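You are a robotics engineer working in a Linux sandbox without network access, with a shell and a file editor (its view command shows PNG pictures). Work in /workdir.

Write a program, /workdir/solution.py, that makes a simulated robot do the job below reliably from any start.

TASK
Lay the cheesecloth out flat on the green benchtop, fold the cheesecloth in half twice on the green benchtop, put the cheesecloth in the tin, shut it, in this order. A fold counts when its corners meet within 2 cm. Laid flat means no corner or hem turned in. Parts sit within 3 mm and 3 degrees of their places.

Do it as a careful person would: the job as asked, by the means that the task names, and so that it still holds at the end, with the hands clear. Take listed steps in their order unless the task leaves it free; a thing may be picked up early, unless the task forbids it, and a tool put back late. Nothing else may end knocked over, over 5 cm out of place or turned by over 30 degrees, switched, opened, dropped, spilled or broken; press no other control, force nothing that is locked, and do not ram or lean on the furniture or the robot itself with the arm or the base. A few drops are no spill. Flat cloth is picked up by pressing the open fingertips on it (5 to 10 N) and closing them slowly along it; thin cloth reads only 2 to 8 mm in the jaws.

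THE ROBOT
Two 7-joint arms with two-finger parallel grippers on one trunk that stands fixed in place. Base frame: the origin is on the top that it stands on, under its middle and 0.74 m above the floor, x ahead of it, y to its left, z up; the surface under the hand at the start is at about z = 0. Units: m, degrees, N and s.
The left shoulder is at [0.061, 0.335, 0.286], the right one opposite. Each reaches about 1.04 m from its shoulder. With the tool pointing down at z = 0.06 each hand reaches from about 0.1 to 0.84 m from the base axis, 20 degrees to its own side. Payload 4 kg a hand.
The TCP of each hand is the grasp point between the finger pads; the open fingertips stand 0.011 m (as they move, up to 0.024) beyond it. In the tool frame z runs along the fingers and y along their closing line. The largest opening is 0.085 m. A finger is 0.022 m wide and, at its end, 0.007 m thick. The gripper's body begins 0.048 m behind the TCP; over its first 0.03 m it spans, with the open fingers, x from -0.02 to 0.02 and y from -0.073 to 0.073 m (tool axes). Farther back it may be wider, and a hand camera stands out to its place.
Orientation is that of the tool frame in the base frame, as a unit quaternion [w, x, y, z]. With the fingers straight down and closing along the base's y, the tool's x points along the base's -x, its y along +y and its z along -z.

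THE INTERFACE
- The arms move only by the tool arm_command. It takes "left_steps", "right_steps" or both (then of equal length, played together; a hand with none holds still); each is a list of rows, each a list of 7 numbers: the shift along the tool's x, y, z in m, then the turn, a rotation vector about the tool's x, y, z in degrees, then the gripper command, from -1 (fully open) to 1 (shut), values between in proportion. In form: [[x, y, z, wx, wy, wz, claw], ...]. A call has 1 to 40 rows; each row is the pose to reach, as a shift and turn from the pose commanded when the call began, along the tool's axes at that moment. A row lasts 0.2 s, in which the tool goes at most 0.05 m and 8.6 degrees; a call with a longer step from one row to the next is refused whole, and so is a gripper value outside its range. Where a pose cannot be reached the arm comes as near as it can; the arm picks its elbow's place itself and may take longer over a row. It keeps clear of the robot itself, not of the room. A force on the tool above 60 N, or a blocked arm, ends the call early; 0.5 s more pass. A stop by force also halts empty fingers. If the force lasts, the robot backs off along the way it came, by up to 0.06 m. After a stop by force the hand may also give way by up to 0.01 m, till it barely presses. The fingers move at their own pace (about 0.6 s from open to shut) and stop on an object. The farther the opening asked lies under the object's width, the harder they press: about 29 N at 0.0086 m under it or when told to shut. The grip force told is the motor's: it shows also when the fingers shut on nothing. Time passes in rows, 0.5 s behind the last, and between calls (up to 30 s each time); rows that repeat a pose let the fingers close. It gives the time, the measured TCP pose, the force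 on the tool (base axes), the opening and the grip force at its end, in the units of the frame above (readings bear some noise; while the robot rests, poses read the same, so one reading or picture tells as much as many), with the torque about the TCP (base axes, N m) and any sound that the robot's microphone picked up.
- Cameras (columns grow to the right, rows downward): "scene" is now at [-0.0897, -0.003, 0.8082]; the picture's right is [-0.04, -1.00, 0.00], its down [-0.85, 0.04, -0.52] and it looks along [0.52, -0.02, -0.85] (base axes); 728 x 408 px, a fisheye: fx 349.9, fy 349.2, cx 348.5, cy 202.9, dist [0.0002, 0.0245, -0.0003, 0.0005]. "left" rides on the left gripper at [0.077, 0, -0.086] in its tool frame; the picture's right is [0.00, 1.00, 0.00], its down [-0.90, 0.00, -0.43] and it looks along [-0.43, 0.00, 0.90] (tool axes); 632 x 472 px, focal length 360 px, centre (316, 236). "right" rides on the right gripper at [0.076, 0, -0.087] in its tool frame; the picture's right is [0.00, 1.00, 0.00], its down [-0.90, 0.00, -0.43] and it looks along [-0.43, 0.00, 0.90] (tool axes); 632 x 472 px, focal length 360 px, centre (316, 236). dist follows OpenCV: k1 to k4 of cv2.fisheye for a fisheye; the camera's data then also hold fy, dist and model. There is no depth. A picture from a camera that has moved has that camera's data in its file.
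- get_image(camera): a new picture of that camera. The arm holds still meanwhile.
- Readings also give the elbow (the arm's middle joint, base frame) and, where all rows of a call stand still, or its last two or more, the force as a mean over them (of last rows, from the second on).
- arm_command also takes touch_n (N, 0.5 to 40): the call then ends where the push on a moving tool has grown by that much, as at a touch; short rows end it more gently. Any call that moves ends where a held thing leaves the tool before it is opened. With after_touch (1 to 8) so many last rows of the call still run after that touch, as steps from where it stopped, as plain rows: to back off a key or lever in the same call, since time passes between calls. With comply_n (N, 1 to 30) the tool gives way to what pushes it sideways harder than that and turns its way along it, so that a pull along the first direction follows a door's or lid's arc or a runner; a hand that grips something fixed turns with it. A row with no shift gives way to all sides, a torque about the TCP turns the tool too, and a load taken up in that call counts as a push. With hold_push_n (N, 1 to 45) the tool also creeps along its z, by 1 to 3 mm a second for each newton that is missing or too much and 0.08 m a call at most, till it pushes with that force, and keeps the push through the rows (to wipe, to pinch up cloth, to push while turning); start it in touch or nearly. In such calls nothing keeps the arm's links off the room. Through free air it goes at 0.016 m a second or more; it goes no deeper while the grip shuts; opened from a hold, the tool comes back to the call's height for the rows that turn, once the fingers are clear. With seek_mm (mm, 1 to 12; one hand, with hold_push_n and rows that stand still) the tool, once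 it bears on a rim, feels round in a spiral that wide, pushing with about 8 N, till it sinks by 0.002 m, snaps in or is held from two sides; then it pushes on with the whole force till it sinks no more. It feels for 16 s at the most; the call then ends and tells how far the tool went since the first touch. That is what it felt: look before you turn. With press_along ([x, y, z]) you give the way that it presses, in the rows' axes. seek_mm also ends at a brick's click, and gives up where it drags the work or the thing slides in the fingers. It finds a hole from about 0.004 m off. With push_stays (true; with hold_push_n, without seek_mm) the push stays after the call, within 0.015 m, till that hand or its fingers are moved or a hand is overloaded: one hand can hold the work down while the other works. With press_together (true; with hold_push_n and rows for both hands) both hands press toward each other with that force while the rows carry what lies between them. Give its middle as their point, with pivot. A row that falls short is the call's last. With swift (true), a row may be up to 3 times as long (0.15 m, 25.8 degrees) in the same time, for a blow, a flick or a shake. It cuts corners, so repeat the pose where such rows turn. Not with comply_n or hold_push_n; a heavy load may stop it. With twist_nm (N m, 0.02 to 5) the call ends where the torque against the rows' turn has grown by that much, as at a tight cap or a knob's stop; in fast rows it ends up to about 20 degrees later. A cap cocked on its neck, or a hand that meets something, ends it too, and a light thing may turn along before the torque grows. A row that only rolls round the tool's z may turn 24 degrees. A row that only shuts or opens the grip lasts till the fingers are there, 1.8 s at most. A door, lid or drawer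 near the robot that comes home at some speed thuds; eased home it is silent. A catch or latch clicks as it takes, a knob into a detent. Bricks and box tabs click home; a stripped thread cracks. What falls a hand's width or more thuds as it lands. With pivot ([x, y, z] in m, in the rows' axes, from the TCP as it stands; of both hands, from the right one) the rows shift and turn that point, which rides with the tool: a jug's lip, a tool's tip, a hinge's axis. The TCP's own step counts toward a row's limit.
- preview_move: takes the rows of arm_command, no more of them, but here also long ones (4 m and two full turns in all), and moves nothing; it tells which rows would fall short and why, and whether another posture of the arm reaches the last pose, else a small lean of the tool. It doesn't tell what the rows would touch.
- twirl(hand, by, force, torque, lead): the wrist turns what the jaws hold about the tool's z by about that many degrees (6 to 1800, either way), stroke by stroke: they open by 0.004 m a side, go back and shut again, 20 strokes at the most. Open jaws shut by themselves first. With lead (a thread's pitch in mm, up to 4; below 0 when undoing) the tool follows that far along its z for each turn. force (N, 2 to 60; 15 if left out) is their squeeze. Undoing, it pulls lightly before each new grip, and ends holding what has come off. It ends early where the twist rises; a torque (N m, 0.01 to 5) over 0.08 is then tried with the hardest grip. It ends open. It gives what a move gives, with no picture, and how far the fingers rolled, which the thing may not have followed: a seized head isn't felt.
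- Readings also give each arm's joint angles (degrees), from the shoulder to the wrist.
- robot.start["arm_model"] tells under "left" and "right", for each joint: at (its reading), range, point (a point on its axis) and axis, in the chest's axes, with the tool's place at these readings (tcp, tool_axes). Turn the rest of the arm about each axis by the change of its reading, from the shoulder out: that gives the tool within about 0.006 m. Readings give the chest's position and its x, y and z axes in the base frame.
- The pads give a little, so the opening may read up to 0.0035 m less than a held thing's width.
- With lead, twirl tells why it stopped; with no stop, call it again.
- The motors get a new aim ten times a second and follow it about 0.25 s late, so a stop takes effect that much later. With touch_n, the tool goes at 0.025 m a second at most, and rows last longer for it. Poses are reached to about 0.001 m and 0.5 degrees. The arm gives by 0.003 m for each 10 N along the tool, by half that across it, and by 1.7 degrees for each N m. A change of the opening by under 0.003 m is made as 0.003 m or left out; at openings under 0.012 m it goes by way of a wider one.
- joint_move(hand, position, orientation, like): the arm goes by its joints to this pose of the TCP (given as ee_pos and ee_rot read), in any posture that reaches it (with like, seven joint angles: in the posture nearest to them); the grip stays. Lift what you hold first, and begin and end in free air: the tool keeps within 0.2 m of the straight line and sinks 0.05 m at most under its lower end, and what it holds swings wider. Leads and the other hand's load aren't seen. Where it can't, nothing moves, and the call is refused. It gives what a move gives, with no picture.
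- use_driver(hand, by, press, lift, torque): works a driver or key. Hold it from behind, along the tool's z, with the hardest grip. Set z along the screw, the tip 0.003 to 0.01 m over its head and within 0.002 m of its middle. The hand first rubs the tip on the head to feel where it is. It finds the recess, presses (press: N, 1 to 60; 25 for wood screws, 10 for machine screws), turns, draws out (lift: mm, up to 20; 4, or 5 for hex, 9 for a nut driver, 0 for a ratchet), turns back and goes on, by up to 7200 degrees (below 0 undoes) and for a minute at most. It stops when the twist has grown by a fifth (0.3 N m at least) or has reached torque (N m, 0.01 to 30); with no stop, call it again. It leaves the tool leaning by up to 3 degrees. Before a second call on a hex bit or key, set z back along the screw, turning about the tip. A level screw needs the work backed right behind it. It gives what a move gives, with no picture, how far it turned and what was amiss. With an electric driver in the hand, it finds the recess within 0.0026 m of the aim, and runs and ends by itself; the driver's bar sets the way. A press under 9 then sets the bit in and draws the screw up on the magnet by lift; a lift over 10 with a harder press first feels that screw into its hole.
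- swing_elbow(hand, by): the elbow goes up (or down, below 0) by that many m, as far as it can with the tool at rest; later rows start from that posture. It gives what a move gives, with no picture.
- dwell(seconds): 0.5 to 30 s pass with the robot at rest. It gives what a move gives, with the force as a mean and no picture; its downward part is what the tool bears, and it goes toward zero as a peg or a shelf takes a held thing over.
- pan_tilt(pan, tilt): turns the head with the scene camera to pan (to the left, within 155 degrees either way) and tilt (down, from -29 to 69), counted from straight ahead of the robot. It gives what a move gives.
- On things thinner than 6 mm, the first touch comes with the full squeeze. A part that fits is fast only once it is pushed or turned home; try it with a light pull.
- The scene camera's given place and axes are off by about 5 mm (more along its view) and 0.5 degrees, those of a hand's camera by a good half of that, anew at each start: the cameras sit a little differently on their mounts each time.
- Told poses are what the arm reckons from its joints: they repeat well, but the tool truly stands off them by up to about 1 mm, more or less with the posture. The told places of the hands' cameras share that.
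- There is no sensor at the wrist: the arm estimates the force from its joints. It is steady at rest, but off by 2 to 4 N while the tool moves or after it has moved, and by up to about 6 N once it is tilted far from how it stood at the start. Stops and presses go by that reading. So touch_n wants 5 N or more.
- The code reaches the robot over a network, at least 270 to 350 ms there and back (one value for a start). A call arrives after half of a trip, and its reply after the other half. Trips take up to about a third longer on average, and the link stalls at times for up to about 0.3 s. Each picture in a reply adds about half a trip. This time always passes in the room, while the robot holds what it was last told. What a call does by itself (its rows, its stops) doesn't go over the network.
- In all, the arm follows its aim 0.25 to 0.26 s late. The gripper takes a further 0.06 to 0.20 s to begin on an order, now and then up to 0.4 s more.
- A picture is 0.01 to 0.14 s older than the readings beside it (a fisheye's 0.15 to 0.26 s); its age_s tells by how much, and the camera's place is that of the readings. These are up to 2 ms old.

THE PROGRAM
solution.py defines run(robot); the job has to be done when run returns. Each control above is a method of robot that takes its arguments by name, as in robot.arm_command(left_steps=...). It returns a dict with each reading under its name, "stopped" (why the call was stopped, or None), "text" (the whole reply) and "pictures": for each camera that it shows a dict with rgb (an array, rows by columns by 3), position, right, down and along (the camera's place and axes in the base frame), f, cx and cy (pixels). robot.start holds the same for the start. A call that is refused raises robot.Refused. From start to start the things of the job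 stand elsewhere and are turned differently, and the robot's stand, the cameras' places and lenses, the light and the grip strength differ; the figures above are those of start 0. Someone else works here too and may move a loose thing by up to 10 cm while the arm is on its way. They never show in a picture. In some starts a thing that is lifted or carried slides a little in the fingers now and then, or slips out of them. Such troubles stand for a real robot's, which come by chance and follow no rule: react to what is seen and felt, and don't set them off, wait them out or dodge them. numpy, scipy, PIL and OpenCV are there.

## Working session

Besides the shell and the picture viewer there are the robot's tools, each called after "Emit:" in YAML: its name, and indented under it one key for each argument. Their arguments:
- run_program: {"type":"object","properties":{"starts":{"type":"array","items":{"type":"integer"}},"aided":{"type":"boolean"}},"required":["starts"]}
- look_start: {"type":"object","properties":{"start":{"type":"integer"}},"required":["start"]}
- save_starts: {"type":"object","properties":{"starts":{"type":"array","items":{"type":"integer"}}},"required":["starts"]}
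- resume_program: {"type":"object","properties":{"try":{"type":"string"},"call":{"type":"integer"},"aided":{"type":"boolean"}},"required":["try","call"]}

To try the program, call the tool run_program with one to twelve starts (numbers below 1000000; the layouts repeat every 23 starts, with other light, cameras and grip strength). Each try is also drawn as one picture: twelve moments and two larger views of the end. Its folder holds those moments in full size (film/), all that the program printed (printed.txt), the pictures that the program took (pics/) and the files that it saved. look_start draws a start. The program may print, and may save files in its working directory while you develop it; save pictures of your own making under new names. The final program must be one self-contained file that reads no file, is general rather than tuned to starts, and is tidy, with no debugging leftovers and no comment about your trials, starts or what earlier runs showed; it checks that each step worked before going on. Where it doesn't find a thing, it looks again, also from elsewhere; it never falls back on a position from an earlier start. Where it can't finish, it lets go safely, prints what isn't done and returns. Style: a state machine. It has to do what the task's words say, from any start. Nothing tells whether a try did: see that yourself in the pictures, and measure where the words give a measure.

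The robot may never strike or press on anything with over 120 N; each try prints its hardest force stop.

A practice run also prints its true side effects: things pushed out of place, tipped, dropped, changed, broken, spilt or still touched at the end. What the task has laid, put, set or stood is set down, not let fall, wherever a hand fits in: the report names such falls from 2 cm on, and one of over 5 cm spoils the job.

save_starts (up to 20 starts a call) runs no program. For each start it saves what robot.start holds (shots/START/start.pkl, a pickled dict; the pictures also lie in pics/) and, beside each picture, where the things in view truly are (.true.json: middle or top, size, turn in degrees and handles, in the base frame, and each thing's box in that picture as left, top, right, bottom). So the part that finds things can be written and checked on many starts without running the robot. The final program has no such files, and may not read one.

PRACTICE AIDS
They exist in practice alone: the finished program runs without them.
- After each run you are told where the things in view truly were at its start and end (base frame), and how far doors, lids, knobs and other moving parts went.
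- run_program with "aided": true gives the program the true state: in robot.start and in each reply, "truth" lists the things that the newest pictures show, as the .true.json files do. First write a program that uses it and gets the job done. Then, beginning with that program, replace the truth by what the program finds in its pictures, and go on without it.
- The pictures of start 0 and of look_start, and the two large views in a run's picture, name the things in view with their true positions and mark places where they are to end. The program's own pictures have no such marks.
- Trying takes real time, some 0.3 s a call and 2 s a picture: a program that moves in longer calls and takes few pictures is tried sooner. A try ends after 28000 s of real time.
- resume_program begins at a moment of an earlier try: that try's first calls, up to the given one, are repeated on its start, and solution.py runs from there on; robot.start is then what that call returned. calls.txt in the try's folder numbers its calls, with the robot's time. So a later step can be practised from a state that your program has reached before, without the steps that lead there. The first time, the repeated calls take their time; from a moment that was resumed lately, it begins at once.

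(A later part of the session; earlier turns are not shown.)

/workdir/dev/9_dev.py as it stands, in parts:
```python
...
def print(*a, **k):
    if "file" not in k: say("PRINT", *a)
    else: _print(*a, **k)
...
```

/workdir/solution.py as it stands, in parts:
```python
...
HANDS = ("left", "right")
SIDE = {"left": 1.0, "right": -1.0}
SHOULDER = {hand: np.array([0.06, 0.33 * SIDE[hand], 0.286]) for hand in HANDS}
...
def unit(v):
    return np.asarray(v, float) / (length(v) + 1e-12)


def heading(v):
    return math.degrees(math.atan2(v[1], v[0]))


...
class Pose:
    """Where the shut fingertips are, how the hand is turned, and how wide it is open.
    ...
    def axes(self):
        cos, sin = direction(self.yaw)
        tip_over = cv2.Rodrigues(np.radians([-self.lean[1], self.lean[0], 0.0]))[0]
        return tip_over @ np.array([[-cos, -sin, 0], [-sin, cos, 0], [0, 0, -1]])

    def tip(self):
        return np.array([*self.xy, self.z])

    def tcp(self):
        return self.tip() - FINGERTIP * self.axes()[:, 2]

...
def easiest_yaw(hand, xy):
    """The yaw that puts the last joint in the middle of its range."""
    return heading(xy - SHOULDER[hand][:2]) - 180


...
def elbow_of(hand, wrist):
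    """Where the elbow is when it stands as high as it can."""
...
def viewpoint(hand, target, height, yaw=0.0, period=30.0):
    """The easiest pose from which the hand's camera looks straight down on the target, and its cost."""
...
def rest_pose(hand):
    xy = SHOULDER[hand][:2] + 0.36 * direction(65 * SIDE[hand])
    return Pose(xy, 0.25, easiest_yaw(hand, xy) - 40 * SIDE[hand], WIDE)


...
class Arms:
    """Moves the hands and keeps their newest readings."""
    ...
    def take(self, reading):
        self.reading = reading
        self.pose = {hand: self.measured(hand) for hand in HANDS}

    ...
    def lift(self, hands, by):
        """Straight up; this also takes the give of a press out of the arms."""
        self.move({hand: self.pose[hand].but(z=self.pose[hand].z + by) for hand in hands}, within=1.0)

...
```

View /tmp/m.png

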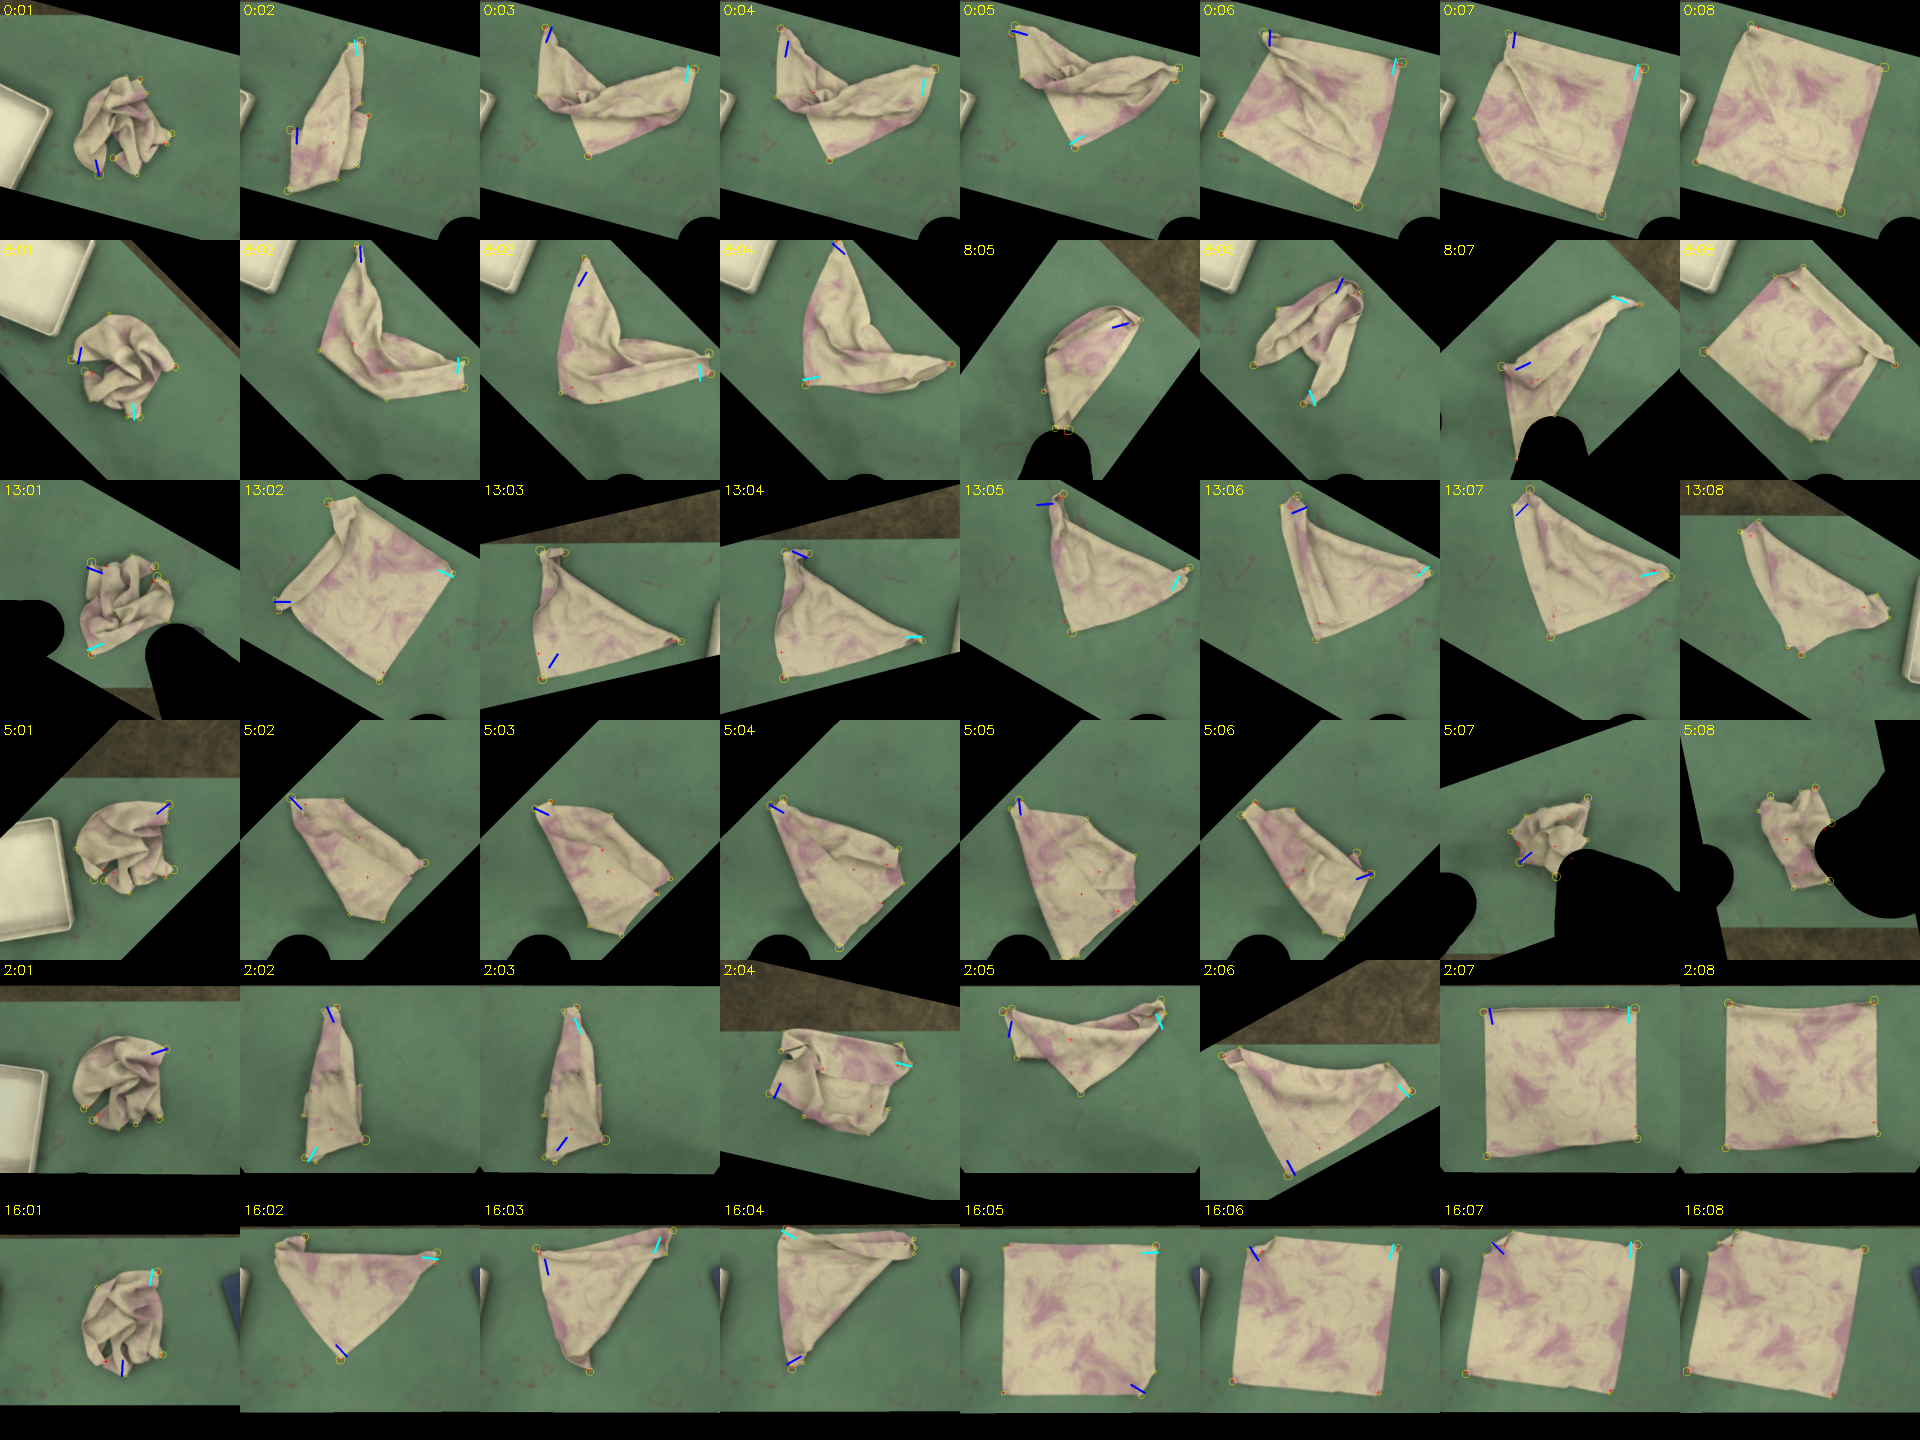

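```bash
cd /workdir; cat dev/t5.py; time python3 dev/t5.py
```

```text
import sys, pickle, json, time, glob
for f in sorted(glob.glob('/workdir/src/[1-4]_*.py')): exec(compile(open(f).read(),f,'exec'))
class R: pass
ims=[]
for i in map(int,sys.argv[1:]):
    t={a['name']:a for a in json.load(open(f'/workdir/shots/{i}/pics/000_scene.true.json'))['things']}
    r=R(); r.start=pickle.load(open(f'/workdir/shots/{i}/start.pkl','rb')); A=Arms(r)
    v=View(r.start['pictures']['scene'],None,np.vstack([POST_BALLS[POST_BALLS[:,2]<0.33],A.balls('left'),A.balls('right')]),False)
    e=R(); e.bench=find_bench(v); e.tin=Box(np.array(t['tin']['centre'][:2]),t['tin']['yaw'],TIN,TIN_RIM); e.lid=Box(np.array(t['blue tin lid']['centre'][:2]),t['blue tin lid']['yaw'],LID,LID_PLATE)
    c=find_cloth(v,Grid(e.bench.mean(0),0.7,0.002),e.bench,[replace(e.tin,size=0.27),e.lid],0.01); heap=[bounding_rectangle(c.outline)]
    t0=time.time()
    for n,p in enumerate(workplaces(e)[::2]):
        free=clearance(p.outline(),e.lid.outline())>LID_ROOM
        move=None if free else lid_move(e,[square(p.centre,p.yaw,CLOTH+2*LID_ROOM),*heap])
        if free or move: break
    else: print('NONE')
    dt=time.time()-t0
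    im=np.full((300,400,3),40,np.uint8); px=lambda q: np.int32(np.stack([200-np.asarray(q)[...,1]*210,210-np.asarray(q)[...,0]*210],-1))
    cv2.fillPoly(im,[px(e.bench)],(60,110,60))
    for q,col in [(e.tin.outline(),(255,255,255)),(e.lid.outline(),(255,100,0)),(c.outline,(120,200,220)),(p.outline(),(0,255,255))]: cv2.polylines(im,[px(q)],True,col,1)
    if move: cv2.polylines(im,[px(move[1].outline())],True,(255,200,100),2); e.lid=move[1]
    eye=min(HANDS, key=lambda each: abs(length(e.tin.centre - SHOULDER[each][:2]) - 0.4))
    g=lid_grip(eye,e.lid,e.tin.centre,e.tin.yaw)[0]; m2=None
    if g>0.7:
        m2=lid_move(e,[],eye)
        if m2: cv2.polylines(im,[px(m2[1].outline())],True,(255,0,255),1)
    for f in ([0,0],[.06,.33],[.06,-.33]): cv2.circle(im,tuple(map(int,px(f))),10,(200,200,200),-1)
    cv2.putText(im,str(i),(5,20),0,0.6,(255,255,255),1); ims.append(im)
    print(i,n,p.centre.round(2),p.yaw,p.run_up,np.round(p.reach_costs(),2),'edge %.3f tin %.3f'%(depth_inside(e.bench,p.outline()).min(),clearance(p.outline(),e.tin.outline())),move and move[0],eye,round(g,2),m2 and m2[0],round(dt,1))
while len(ims)%5: ims.append(ims[0]*0)
cv2.imwrite('/tmp/m.png',np.vstack([np.hstack(ims[k:k+5]) for k in range(0,len(ims),5)]))Traceback (most recent call last):
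  File "/workdir/dev/t5.py", line 31, in <module>
    cv2.imwrite('/tmp/m.png',np.vstack([np.hstack(ims[k:k+5]) for k in range(0,len(ims),5)]))
                             ~~~~~~~~~^^^^^^^^^^^^^^^^^^^^^^^^^^^^^^^^^^^^^^^^^^^^^^^^^^^^^^
    return _nx.concatenate(arrs, 0, dtype=dtype, casting=casting)
           ~~~~~~~~~~~~~~~^^^^^^^^^^^^^^^^^^^^^^^^^^^^^^^^^^^^^^^
ValueError: need at least one array to concatenate

real	0m2.162s
user	0m1.143s
sys	0m0.125s
```

```bash
cd /workdir; time python3 dev/t5.py $(seq 0 22)
```

```text
0 0 [ 0.36 -0.08] -15.0 0.4 [0.   0.   0.08 0.3  0.   0.15] edge 0.071 tin 0.067 right left 2.46 right 5.5
1 0 [ 0.43 -0.04] 0.0 0.4 [0.   0.   0.   0.15 0.   0.15] edge 0.039 tin 0.066 right left 2.01 right 5.6
2 0 [ 0.31 -0.  ] 0.0 0.365 [0.26 0.   0.15 0.26 0.   0.15] edge 0.035 tin 0.228 left left 0.0 None 6.8
3 0 [0.36 0.06] -45.0 0.4 [0.   0.   0.   0.08 0.   0.  ] edge 0.043 tin 0.086 left left 0.0 None 6.1
4 0 [ 0.43 -0.02] 0.0 0.4 [0.   0.   0.   0.08 0.   0.1 ] edge 0.039 tin 0.079 right left 0.57 None 6.7
5 0 [ 0.3  -0.14] 45.0 0.4 [0.   0.   0.08 0.15 0.   0.08] edge 0.042 tin 0.068 right left 4.18 right 7.0
6 0 [ 0.36 -0.08] -15.0 0.4 [0.   0.   0.08 0.3  0.   0.15] edge 0.059 tin 0.062 right left 2.64 right 6.0
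7 0 [ 0.34 -0.04] 0.0 0.4 [0.15 0.   0.09 0.37 0.   0.41] edge 0.033 tin 0.045 right left 1.1 right 6.6
8 0 [0.34 0.06] -45.0 0.4 [0.   0.   0.07 0.21 0.   0.  ] edge 0.051 tin 0.069 left left 0.01 None 7.0
9 0 [ 0.37 -0.06] -15.0 0.4 [0.   0.   0.08 0.22 0.   0.15] edge 0.036 tin 0.073 right left 1.94 right 6.0
10 0 [0.39 0.06] -45.0 0.4 [0. 0. 0. 0. 0. 0.] edge 0.041 tin 0.087 left left 0.25 None 7.1
11 0 [ 0.42 -0.  ] 0.0 0.4 [0.08 0.   0.08 0.08 0.   0.08] edge 0.051 tin 0.117 right left 0.5 None 5.2
12 0 [ 0.42 -0.04] 0.0 0.4 [0.   0.   0.   0.18 0.   0.15] edge 0.039 tin 0.074 right left 1.76 right 5.8
13 0 [0.34 0.16] -30.0 0.4 [0.22 0.   0.15 0.   0.   0.  ] edge 0.044 tin 0.077 left right 5.24 left 6.9
14 0 [ 0.43 -0.06] 0.0 0.4 [0.   0.   0.   0.22 0.   0.19] edge 0.039 tin 0.073 None left 1.81 right 2.8
15 0 [ 0.42 -0.06] 0.0 0.4 [0.   0.   0.   0.22 0.   0.29] edge 0.038 tin 0.080 right left 2.05 right 6.4
16 0 [ 0.42 -0.04] 0.0 0.4 [0.   0.   0.   0.18 0.   0.15] edge 0.034 tin 0.077 None left 2.52 right 3.1
17 0 [ 0.39 -0.08] -15.0 0.4 [0.   0.   0.   0.3  0.   0.15] edge 0.045 tin 0.078 right left 3.52 right 5.0
18 0 [ 0.42 -0.04] 0.0 0.4 [0.   0.   0.   0.18 0.   0.15] edge 0.034 tin 0.066 right left 0.93 right 5.7
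19 0 [ 0.4  -0.02] 0.0 0.4 [0.08 0.   0.08 0.15 0.   0.15] edge 0.045 tin 0.095 None left 1.35 right 3.0
20 0 [ 0.42 -0.06] 0.0 0.4 [0.   0.   0.   0.22 0.   0.29] edge 0.046 tin 0.070 None left 2.21 right 3.4
21 0 [ 0.36 -0.08] -15.0 0.4 [0.   0.   0.08 0.3  0.   0.15] edge 0.055 tin 0.072 right left 2.2 right 6.0
22 0 [ 0.42 -0.06] 0.0 0.4 [0.   0.   0.   0.22 0.   0.29] edge 0.038 tin 0.068 right left 1.17 right 5.5
real	2m55.648s
user	2m43.180s
sys	0m0.843s
```

View /tmp/m.png

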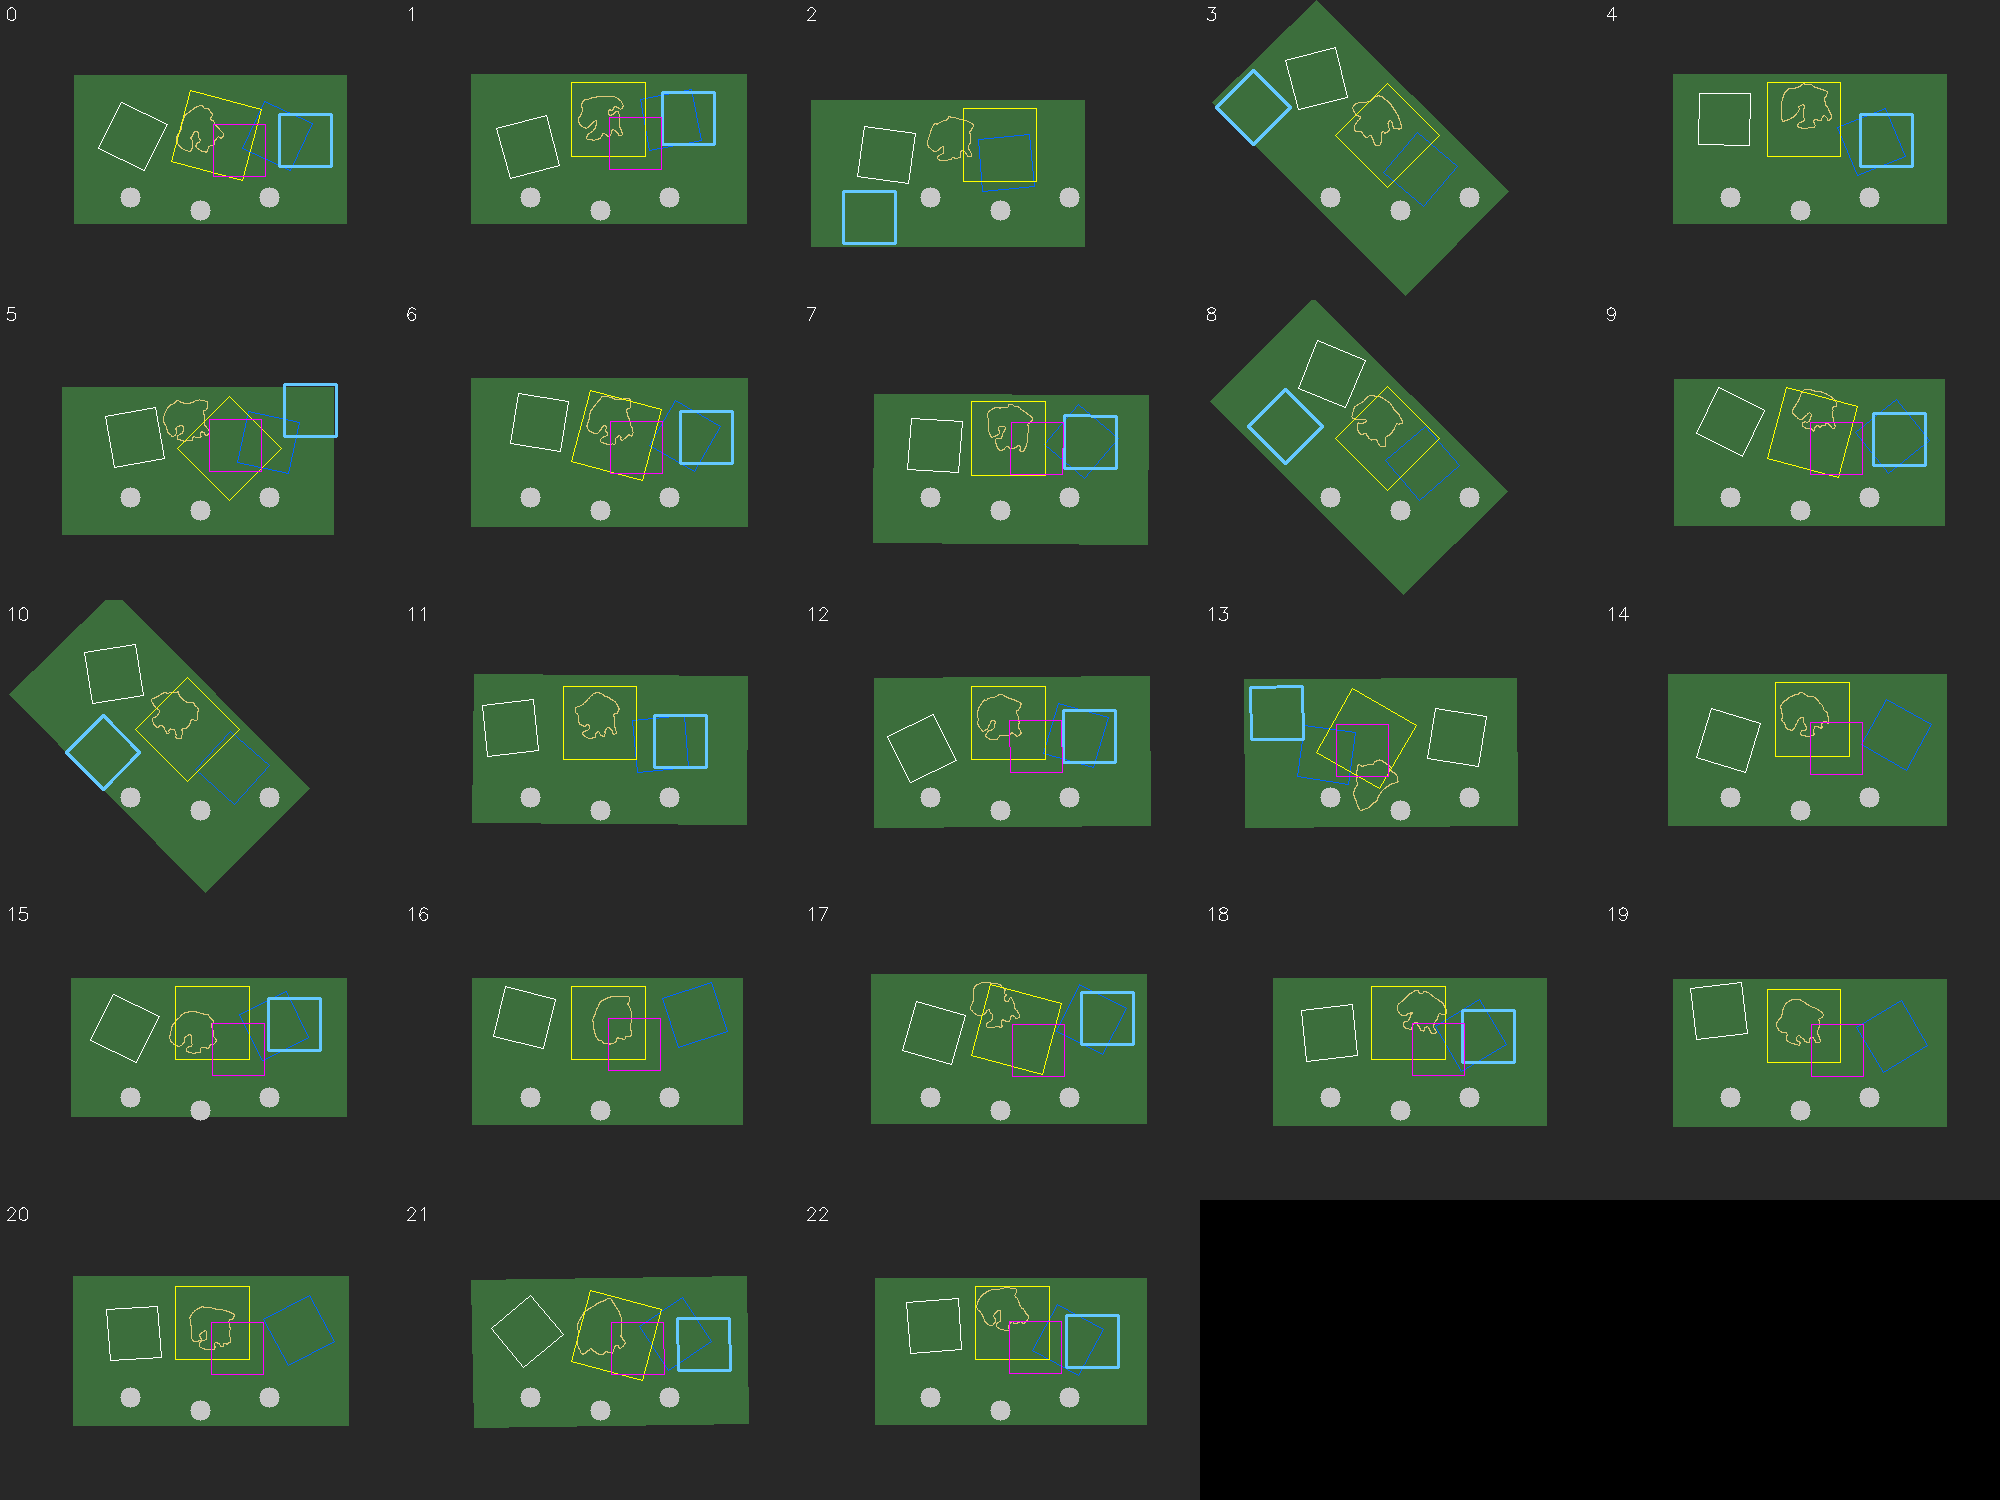

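```bash
cd /workdir; cat > dev/x1.py <<'E'
def posture(hand, pose):
    wrist = pose.wrist(); elbow = elbow_of(hand, wrist)
    def angle(a, b): return math.degrees(math.acos(np.clip(unit(a) @ unit(b), -1, 1)))
    out = unit(wrist[:2] - SHOULDER[hand][:2]); upper = elbow - SHOULDER[hand]
    return [-SIDE[hand] * heading(out), math.degrees(math.atan2(upper[:2] @ out, upper[2])), 0.0, angle(upper, wrist - elbow), 0.0,
            angle(wrist - elbow, pose.tip() - wrist), SIDE[hand] * (easiest_yaw(hand, wrist[:2]) - pose.yaw)]
def run(robot):
    import time
    log=open('log.txt','w')
    def say(*a): print(*a,file=log,flush=True)
    arms=Arms(robot)
    arms.lift(HANDS,0.06)
    def go(hand,p):
        x,y,z,w=Rotation.from_matrix(p.axes()).as_quat(); t0=arms.reading['t']; r0=time.time()
        like=[float(a) for a in posture(hand,p)]
        try: arms.take(robot.joint_move(hand=hand,position=[float(a) for a in p.tcp()],orientation=[w,x,y,z],like=like))
        except robot.Refused as e: say('REFUSED',hand,e); return
        r=arms.reading
        say(hand,'dt %.1f real %.1f'%(r['t']-t0,time.time()-r0),r['stopped'],np.round(like),r[hand+'_joint angles'],np.round(arms.pose[hand].tip()-p.tip(),4),round(arms.pose[hand].yaw-p.yaw,2),np.round(np.array(r[hand+'_elbow'])-elbow_of(hand,p.wrist()),3))
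    c,v=viewpoint('left',np.array([0.28,-0.06]),0.6,-15,180.0)
    go('left',arms.pose['left'])
    say(arms.reading['text'])
    go('right',rest_pose('right'))
    go('left',v)
    go('left',rest_pose('left'))
    P=lambda x,y,z,yaw,lean=(0.,0.): Pose(np.array([x,y]),z,yaw,0.04,lean)
    go('left',P(.258,-.178,.13,-182))
    go('right',P(.579,-.182,.13,-182))
    go('left',P(.26,.16,.13,-270))
    go('right',P(.26,-.16,.13,-90))
    for d in (0.08,0.07,0.06,0.05,0.04):
        go('left',P(.3,d,.13,-270)); go('right',P(.3,-d,.13,-90))
    go('left',P(.26,.16,.13,-270))
    go('right',P(.26,-.16,.13,-90))
    for d in (0.05,0.04,0.03,0.02):
        go('left',P(.3,d,.13,-270,(0,15.))); go('right',P(.3,-d,.13,-90,(0,-15.)))
    go('right',rest_pose('right'))
    go('left',v)
    go('right',P(.26,-.0,.13,-90))
    say(arms.reading['text'])
E
cat src/[1-3]_*.py dev/x1.py > solution.py
```

```text
(no output)
```

Emit:
resume_program:
  try: "036_start7"
  call: 27

```text
start 7: the program ran to its end; ended at 157 s after 32 calls; force stops 0; side effects: none; picture: runs/038_start7/film.png
truly, at the start (base frame, m): cheesecloth middle [0.356, -0.048, 0.021], its own corners [[0.264, -0.091, 0.001], [0.32, 0.015, 0.002], [0.35, 0.002, 0.007], [0.423, -0.158, 0.003]], 27% lying open; green benchtop top [0.18, -0.05, 0.0], turned -90.0 degrees; cloth tin top [0.307, 0.31, 0.004], turned 176.0 degrees; tin middle [0.307, 0.31, 0.023], turned 176.0 degrees; blue tin lid middle [0.326, -0.388, 0.022], turned -131.0 degrees
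truly, at the end (base frame, m): cheesecloth middle [0.356, -0.048, 0.021], its own corners [[0.264, -0.091, 0.001], [0.32, 0.015, 0.002], [0.35, 0.002, 0.007], [0.423, -0.158, 0.003]], 27% lying open; green benchtop top [0.18, -0.05, 0.0], turned -90.0 degrees; cloth tin top [0.307, 0.31, 0.004], turned 176.0 degrees; tin middle [0.307, 0.31, 0.023], turned 176.0 degrees; blue tin lid middle [0.338, -0.493, 0.022], turned -90.0 degrees
```

```bash
cd /workdir; cat runs/038_start7/log.txt | grep -v "^\(left\|right\)_\|^chest\|^head" | cut -c1-300
```

```text
left dt 7.3 real 5.1 None [  40.   15.    0.  122.    0.   34. -137.] [23.6, 15.9, -19.4, 121.5, -20.0, 31.5, -122.9] [0.0002 0.0002 0.0003] -0.16 [ 0.023  0.029 -0.002]
t: 87.7
right dt 4.7 real 4.2 None [-65.   9.   0. 103.   0.  68.  40.] [-62.0, 9.3, 4.0, 102.7, -0.9, 68.1, 41.3] [-0.0002  0.0001  0.0001] 0.04 [-0.002 -0.    -0.   ]
left dt 4.6 real 3.6 None [ 74.  10.   0.  61.   0. 102. -59.] [79.1, 9.9, 6.9, 61.2, 9.4, 101.9, -54.8] [ 0.0002  0.0005 -0.0001] -0.14 [-0.001  0.001 -0.   ]
left dt 7.3 real 6.8 None [-65.   9.   0. 103.   0.  68.  40.] [-61.1, 9.2, 4.9, 102.7, -0.9, 67.9, 41.2] [0.0003 0.0008 0.0001] -0.04 [-0.001 -0.001 -0.   ]
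left dt 7.0 real 5.6 None [ 69.  40.   0.  78.   0.  62. -67.] [68.6, 39.4, -0.1, 78.6, 0.2, 61.9, -66.6] [-0.0005  0.0002  0.0002] -0.18 [0.004 0.004 0.   ]
right dt 4.6 real 4.2 None [ 16.  39.   0.  80.   0.  61. -18.] [15.9, 38.9, -0.1, 79.6, 0.3, 61.7, -18.3] [-0.0004  0.0005 -0.0004] -0.18 [ 0.002 -0.005 -0.001]
left dt 6.8 real 4.7 None [ 40.   8.   0. 132.   0.  40.  50.] [37.8, 8.0, -2.4, 131.5, 0.7, 40.4, 48.9] [0.0009 0.0006 0.    ] 0.32 [0.003 0.008 0.   ]
right dt 4.4 real 3.9 None [ 40.   8.   0. 132.   0.  40.  50.] [39.8, 7.9, -0.8, 131.6, 0.6, 40.4, 49.0] [-0.0002  0.0006  0.0003] 0.0 [ 0.002 -0.006  0.   ]
left dt 1.7 real 1.4 None [ 46.  18.   0. 118.   0.  44.  44.] [45.2, 17.5, -1.1, 117.9, 0.7, 44.6, 43.5] [ 0.0002  0.0002 -0.0006] -0.16 [ 0.005  0.006 -0.   ]
REFUSED right it found no way there; nothing moved
left dt 1.3 real 0.9 None [ 47.  18.   0. 117.   0.  45.  43.] [46.1, 18.3, -1.3, 116.7, 0.8, 45.0, 42.3] [ 0.0005  0.0003 -0.0004] -0.16 [ 0.005  0.006 -0.001]
REFUSED right it found no way there; nothing moved
left dt 1.5 real 0.8 None [ 48.  19.   0. 116.   0.  45.  42.] [48.9, 18.9, 0.9, 115.5, -0.2, 45.6, 42.3] [0.0006 0.0003 0.0001] -0.16 [0.002 0.004 0.   ]
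REFUSED right it found no way there; nothing moved
left dt 1.4 real 1.0 None [ 49.  20.   0. 114.   0.  46.  41.] [49.8, 19.7, 0.7, 114.2, -0.1, 46.0, 41.1] [ 0.0002  0.0006 -0.0003] -0.16 [0.002 0.004 0.   ]
REFUSED right it found no way there; nothing moved
left dt 1.4 real 0.9 None [ 50.  21.   0. 113.   0.  46.  40.] [49.0, 20.6, -1.6, 112.8, 1.0, 46.6, 39.0] [0.0004 0.0001 0.0002] -0.16 [0.006 0.007 0.   ]
REFUSED right it found no way there; nothing moved
left dt 2.3 real 1.4 None [ 40.   8.   0. 132.   0.  40.  50.] [39.2, 7.9, -1.0, 131.6, 0.3, 40.4, 49.8] [0.     0.0004 0.    ] -0.08 [0.002 0.007 0.   ]
right dt 1.0 real 0.7 None [ 40.   8.   0. 132.   0.  40.  50.] [39.7, 7.9, -0.8, 131.5, 0.5, 40.5, 49.0] [0.0001 0.0005 0.0001] -0.08 [ 0.002 -0.006  0.   ]
left dt 1.9 real 2.1 None [ 39.  15.   0. 125.   0.  32.  51.] [29.8, 15.3, -10.7, 124.9, -16.5, 31.6, 63.5] [ 0.0005  0.0002 -0.0002] 0.08 [ 0.014  0.018 -0.001]
REFUSED right it found no way there; nothing moved
left dt 1.5 real 0.8 None [ 40.  15.   0. 124.   0.  32.  50.] [31.3, 16.0, -10.6, 123.9, -15.9, 31.6, 61.6] [ 0.0001  0.0003 -0.0005] 0.08 [ 0.015  0.018 -0.001]
REFUSED right it found no way there; nothing moved
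left dt 1.4 real 0.9 None [ 42.  16.   0. 123.   0.  32.  48.] [30.6, 16.9, -13.3, 122.7, -13.6, 31.4, 58.0] [ 0.0006  0.     -0.0004] 0.08 [ 0.019  0.021 -0.001]
REFUSED right it found no way there; nothing moved
left dt 1.5 real 0.9 None [ 43.  17.   0. 122.   0.  32.  47.] [32.1, 17.6, -13.0, 121.6, -13.0, 31.5, 56.1] [ 0.0006  0.0004 -0.0002] 0.08 [ 0.019  0.021 -0.002]
REFUSED right it found no way there; nothing moved
right dt 5.9 real 4.9 None [-65.   9.   0. 103.   0.  68.  40.] [-61.9, 9.2, 4.1, 102.7, -0.9, 68.0, 41.1] [ 0.0002 -0.0003  0.0003] -0.07 [-0.002  0.001 -0.   ]
left dt 6.7 real 6.0 None [ 74.  10.   0.  61.   0. 102. -59.] [77.8, 9.9, 5.1, 61.3, 9.8, 101.9, -55.0] [0.0001 0.0007 0.0003] -0.27 [ 0.001  0.002 -0.   ]
REFUSED right it found no way there; nothing moved
t: 156.6
```

```bash
cd /workdir; grep -n "STATE shut" -A16 runs/036_start19/log.txt | grep -v get_image | cut -c1-230 | head -48; echo; grep -n "did not go" -B9 runs/036_start14/log.txt | cut -c1-230 | head -12; grep -n slipped -B5 runs/036_start3/log.txt | cut -c1-200
```

```text
136:STATE shut t=264.2 real=652
137-    #89 t=269.0 rows=16   ('l', [0.416, 0.379, 0.366], [0.0, 1.0, -0.0], 0.0851) ('r', [0.213, -0.655, 0.276], [1.0, 2.0, -2.0], 0.0851)
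139-  BOX tin left [0.4714, 0.3851] z 0.0480 tilt 0.00 ('err', [0.4, -0.9], -0.6, 'true', [0.471, 0.386, 0.023], 0)
140-    #91 t=274.8 rows=17   ('l', [0.285, -0.122, 0.332], [0.0, 1.0, 0.0], 0.0851) ('r', [0.211, -0.656, 0.274], [1.0, 1.0, -2.0], 0.0851)
142-  BOX lid left [0.2862, -0.1789] z 0.0126 tilt 0.32 ('err', [0.2, -0.9], -0.54, 'true', [0.286, -0.178, 0.022], 0)
143-    #93 t=278.2 rows=8   ('l', [0.286, -0.178, 0.081], [0.0, -0.0, 0.0], 0.0751)
144-    #94 t=280.7 rows=1 {'touch_n': 8}  ('l', [0.286, -0.179, 0.04], [-0.0, 0.0, 0.0], 0.0751)
145-    #95 t=282.3 rows=3   ('l', [0.286, -0.179, 0.04], [0.0, 1.0, 1.0], 0.0355)
146-    #96 t=284.7 rows=35  stopped in row 8 (left hand): the held thing left the tool; the comman ('l', [0.352, -0.124, 0.097], [0.0, -0.0, 1.0], 0.0)
147-PRINT shut: the load slipped out of the fingers
148-    #97 t=286.3 rows=2   ('l', [0.352, -0.124, 0.098], [0.0, 1.0, 1.0], 0.03)
149-    #98 t=288.3 rows=2   ('l', [0.352, -0.124, 0.154], [0.0, 1.0, 0.0], 0.03)
150-STATE bring_lid t=288.3 real=677
151:STATE shut t=288.3 real=677
152-    #99 t=292.7 rows=17   ('l', [0.415, 0.378, 0.366], [0.0, -0.0, 0.0], 0.0851) ('r', [0.212, -0.656, 0.274], [1.0, 1.0, -2.0], 0.0851)
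154-  BOX tin left [0.4713, 0.3851] z 0.0480 tilt 0.00 ('err', [0.3, -0.9], -0.57, 'true', [0.471, 0.386, 0.023], 0)
155-    #101 t=298.3 rows=16   ('l', [0.285, -0.122, 0.332], [0.0, 0.0, 0.0], 0.0851) ('r', [0.213, -0.656, 0.274], [-0.0, 1.0, -3.0], 0.0851)
157-  BOX lid left [0.3165, -0.1543] z 0.0121 tilt 0.33 ('err', [-0.5, -1.3], -0.47, 'true', [0.317, -0.153, 0.022], 0)
158-    #103 t=301.6 rows=8   ('l', [0.317, -0.154, 0.081], [1.0, 1.0, 0.0], 0.0751)
159-    #104 t=304.1 rows=1 {'touch_n': 8}  ('l', [0.316, -0.154, 0.04], [1.0, 1.0, -0.0], 0.0751)
160-    #105 t=305.9 rows=3   ('l', [0.317, -0.155, 0.041], [1.0, 1.0, 1.0], 0.0355)
161-    #106 t=307.5 rows=33  stopped in row 5 (left hand): the held thing left the tool; the comman ('l', [0.321, -0.15, 0.096], [-0.0, 1.0, -1.0], 0.0)
162-PRINT shut: the load slipped out of the fingers
163-    #107 t=309.2 rows=2   ('l', [0.321, -0.15, 0.096], [-0.0, 1.0, -1.0], 0.03)
164-    #108 t=310.6 rows=2   ('l', [0.321, -0.15, 0.155], [2.0, 0.0, -0.0], 0.03)
165-STATE bring_lid t=310.6 real=702
166:STATE shut t=310.6 real=702
167-    #109 t=315.0 rows=18   ('l', [0.414, 0.38, 0.366], [1.0, -0.0, 0.0], 0.0851) ('r', [0.213, -0.656, 0.274], [-0.0, 1.0, -3.0], 0.0851)
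169-  BOX tin left [0.471, 0.3849] z 0.0479 tilt 0.00 ('err', [0.0, -1.1], -0.55, 'true', [0.471, 0.386, 0.023], 0)
170-    #111 t=320.0 rows=16   ('l', [0.313, -0.098, 0.33], [1.0, -0.0, 1.0], 0.0851) ('r', [0.212, -0.656, 0.273], [-0.0, 0.0, -2.0], 0.0851)
172-  BOX lid left [0.3162, -0.1552] z 0.0124 tilt 0.35 ('err', [0.2, -1.2], -0.47, 'true', [0.316, -0.154, 0.022], 0)
173-    #113 t=323.4 rows=8   ('l', [0.316, -0.156, 0.081], [-0.0, 0.0, 0.0], 0.0751)
174-    #114 t=325.9 rows=1 {'touch_n': 8}  ('l', [0.316, -0.155, 0.04], [1.0, 1.0, 0.0], 0.0751)
175-    #115 t=327.6 rows=3   ('l', [0.316, -0.156, 0.041], [1.0, 1.0, -1.0], 0.0355)
176-    #116 t=329.4 rows=33  stopped in row 5 (left hand): the held thing left the tool; the comman ('l', [0.317, -0.154, 0.096], [1.0, 0.0, -0.0], 0.0)
177-PRINT shut: the load slipped out of the fingers
178-    #117 t=331.0 rows=2   ('l', [0.317, -0.154, 0.096], [1.0, 1.0, -0.0], 0.03)
179-    #118 t=332.4 rows=2   ('l', [0.317, -0.154, 0.154], [0.0, 1.0, 0.0], 0.03)
180-STATE bring_lid t=332.4 real=725
181:STATE shut t=332.4 real=725
182-    #119 t=336.9 rows=18   ('l', [0.414, 0.379, 0.368], [1.0, 0.0, -1.0], 0.0851) ('r', [0.213, -0.657, 0.274], [0.0, -1.0, -2.0], 0.0851)
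184-  BOX tin left [0.4713, 0.385] z 0.0479 tilt 0.00 ('err', [0.3, -1.0], -0.51, 'true', [0.471, 0.386, 0.023], 0)
185-    #121 t=341.8 rows=16   ('l', [0.312, -0.099, 0.333], [1.0, 0.0, 1.0], 0.0851) ('r', [0.211, -0.656, 0.274], [0.0, 1.0, -3.0], 0.0851)
187-  BOX lid left [0.3161, -0.1552] z 0.0124 tilt 0.69 ('err', [0.1, -0.2], -0.47, 'true', [0.316, -0.155, 0.022], 0)
188-    #123 t=345.0 rows=8   ('l', [0.318, -0.154, 0.081], [-1.0, 0.0, 0.0], 0.0751)
189-    #124 t=347.6 rows=1 {'touch_n': 8}  ('l', [0.316, -0.155, 0.04], [0.0, 0.0, 0.0], 0.0751)
190-    #125 t=349.4 rows=3   ('l', [0.316, -0.155, 0.041], [-0.0, 1.0, 1.0], 0.0355)
191-    #126 t=356.8 rows=33   ('l', [0.472, 0.385, 0.097], [1.0, 1.0, -3.0], 0.0355)

158-    #103 t=307.6 rows=3   ('l', [0.303, -0.172, 0.041], [-2.0, 2.0, -1.0], 0.0355)
159-    #104 t=315.3 rows=34   ('l', [0.333, 0.34, 0.098], [-0.0, 0.0, -7.0], 0.036)
160-    #105 t=316.4 rows=1   ('l', [0.331, 0.341, 0.091], [1.0, 1.0, -5.0], 0.036)
161-    #106 t=317.9 rows=11 {'touch_n': 10} stopped in row 3 (left hand): the force on the tool changed by as much ('l', [0.331, 0.341, 0.091], [-1.0, 1.0, -4.0], 0.036)
162-    #107 t=319.0 rows=1   ('l', [0.331, 0.341, 0.097], [1.0, 0.0, -6.0], 0.036)
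163-    #108 t=326.1 rows=31   ('l', [0.303, -0.172, 0.05], [1.0, 1.0, -4.0], 0.036)
164-    #109 t=327.8 rows=3 {'touch_n': 8} stopped in row 3 (left hand): the force on the tool changed by as much ('l', [0.304, -0.173, 0.046], [0.0, 0.0, -5.0], 0.036)
165-    #110 t=329.5 rows=2   ('l', [0.303, -0.172, 0.046], [-0.0, 0.0, -4.0], 0.0749)
166-    #111 t=331.0 rows=3   ('l', [0.304, -0.172, 0.145], [-1.0, 0.0, -2.0], 0.0749)
167:PRINT shut: the lid did not go into the tin
--
180-    #120 t=354.5 rows=3   ('l', [0.303, -0.171, 0.04], [-1.0, -1.0, -2.0], 0.0355)
20-  BOX lid left [0.1927, -0.0985] z 0.0104 tilt 0.23 ('err', [-0.3, -0.5], 0.28, 'true', [0.193, -0.098, 0.022], 0)
21-    #17 t=52.0 rows=14   ('l', [0.192, -0.099, 0.081], [0.0, -1.0, 0.0], 0.0752)
22-    #18 t=54.5 rows=1 {'touch_n': 8}  ('l', [0.193, -0.099, 0.04], [0.0, -3.0, -1.0], 0.0752)
23-    #19 t=56.6 rows=3   ('l', [0.193, -0.099, 0.04], [1.0, -1.0, 1.0], 0.0357)
24-    #20 t=58.6 rows=5  stopped in row 5 (left hand): the held thing left the tool; the comman ('l', [0.192, -0.099, 0.116], [1.0, -1.0, 3.0], 0.0)
25:PRINT make_room: the load slipped out of the fingers
```

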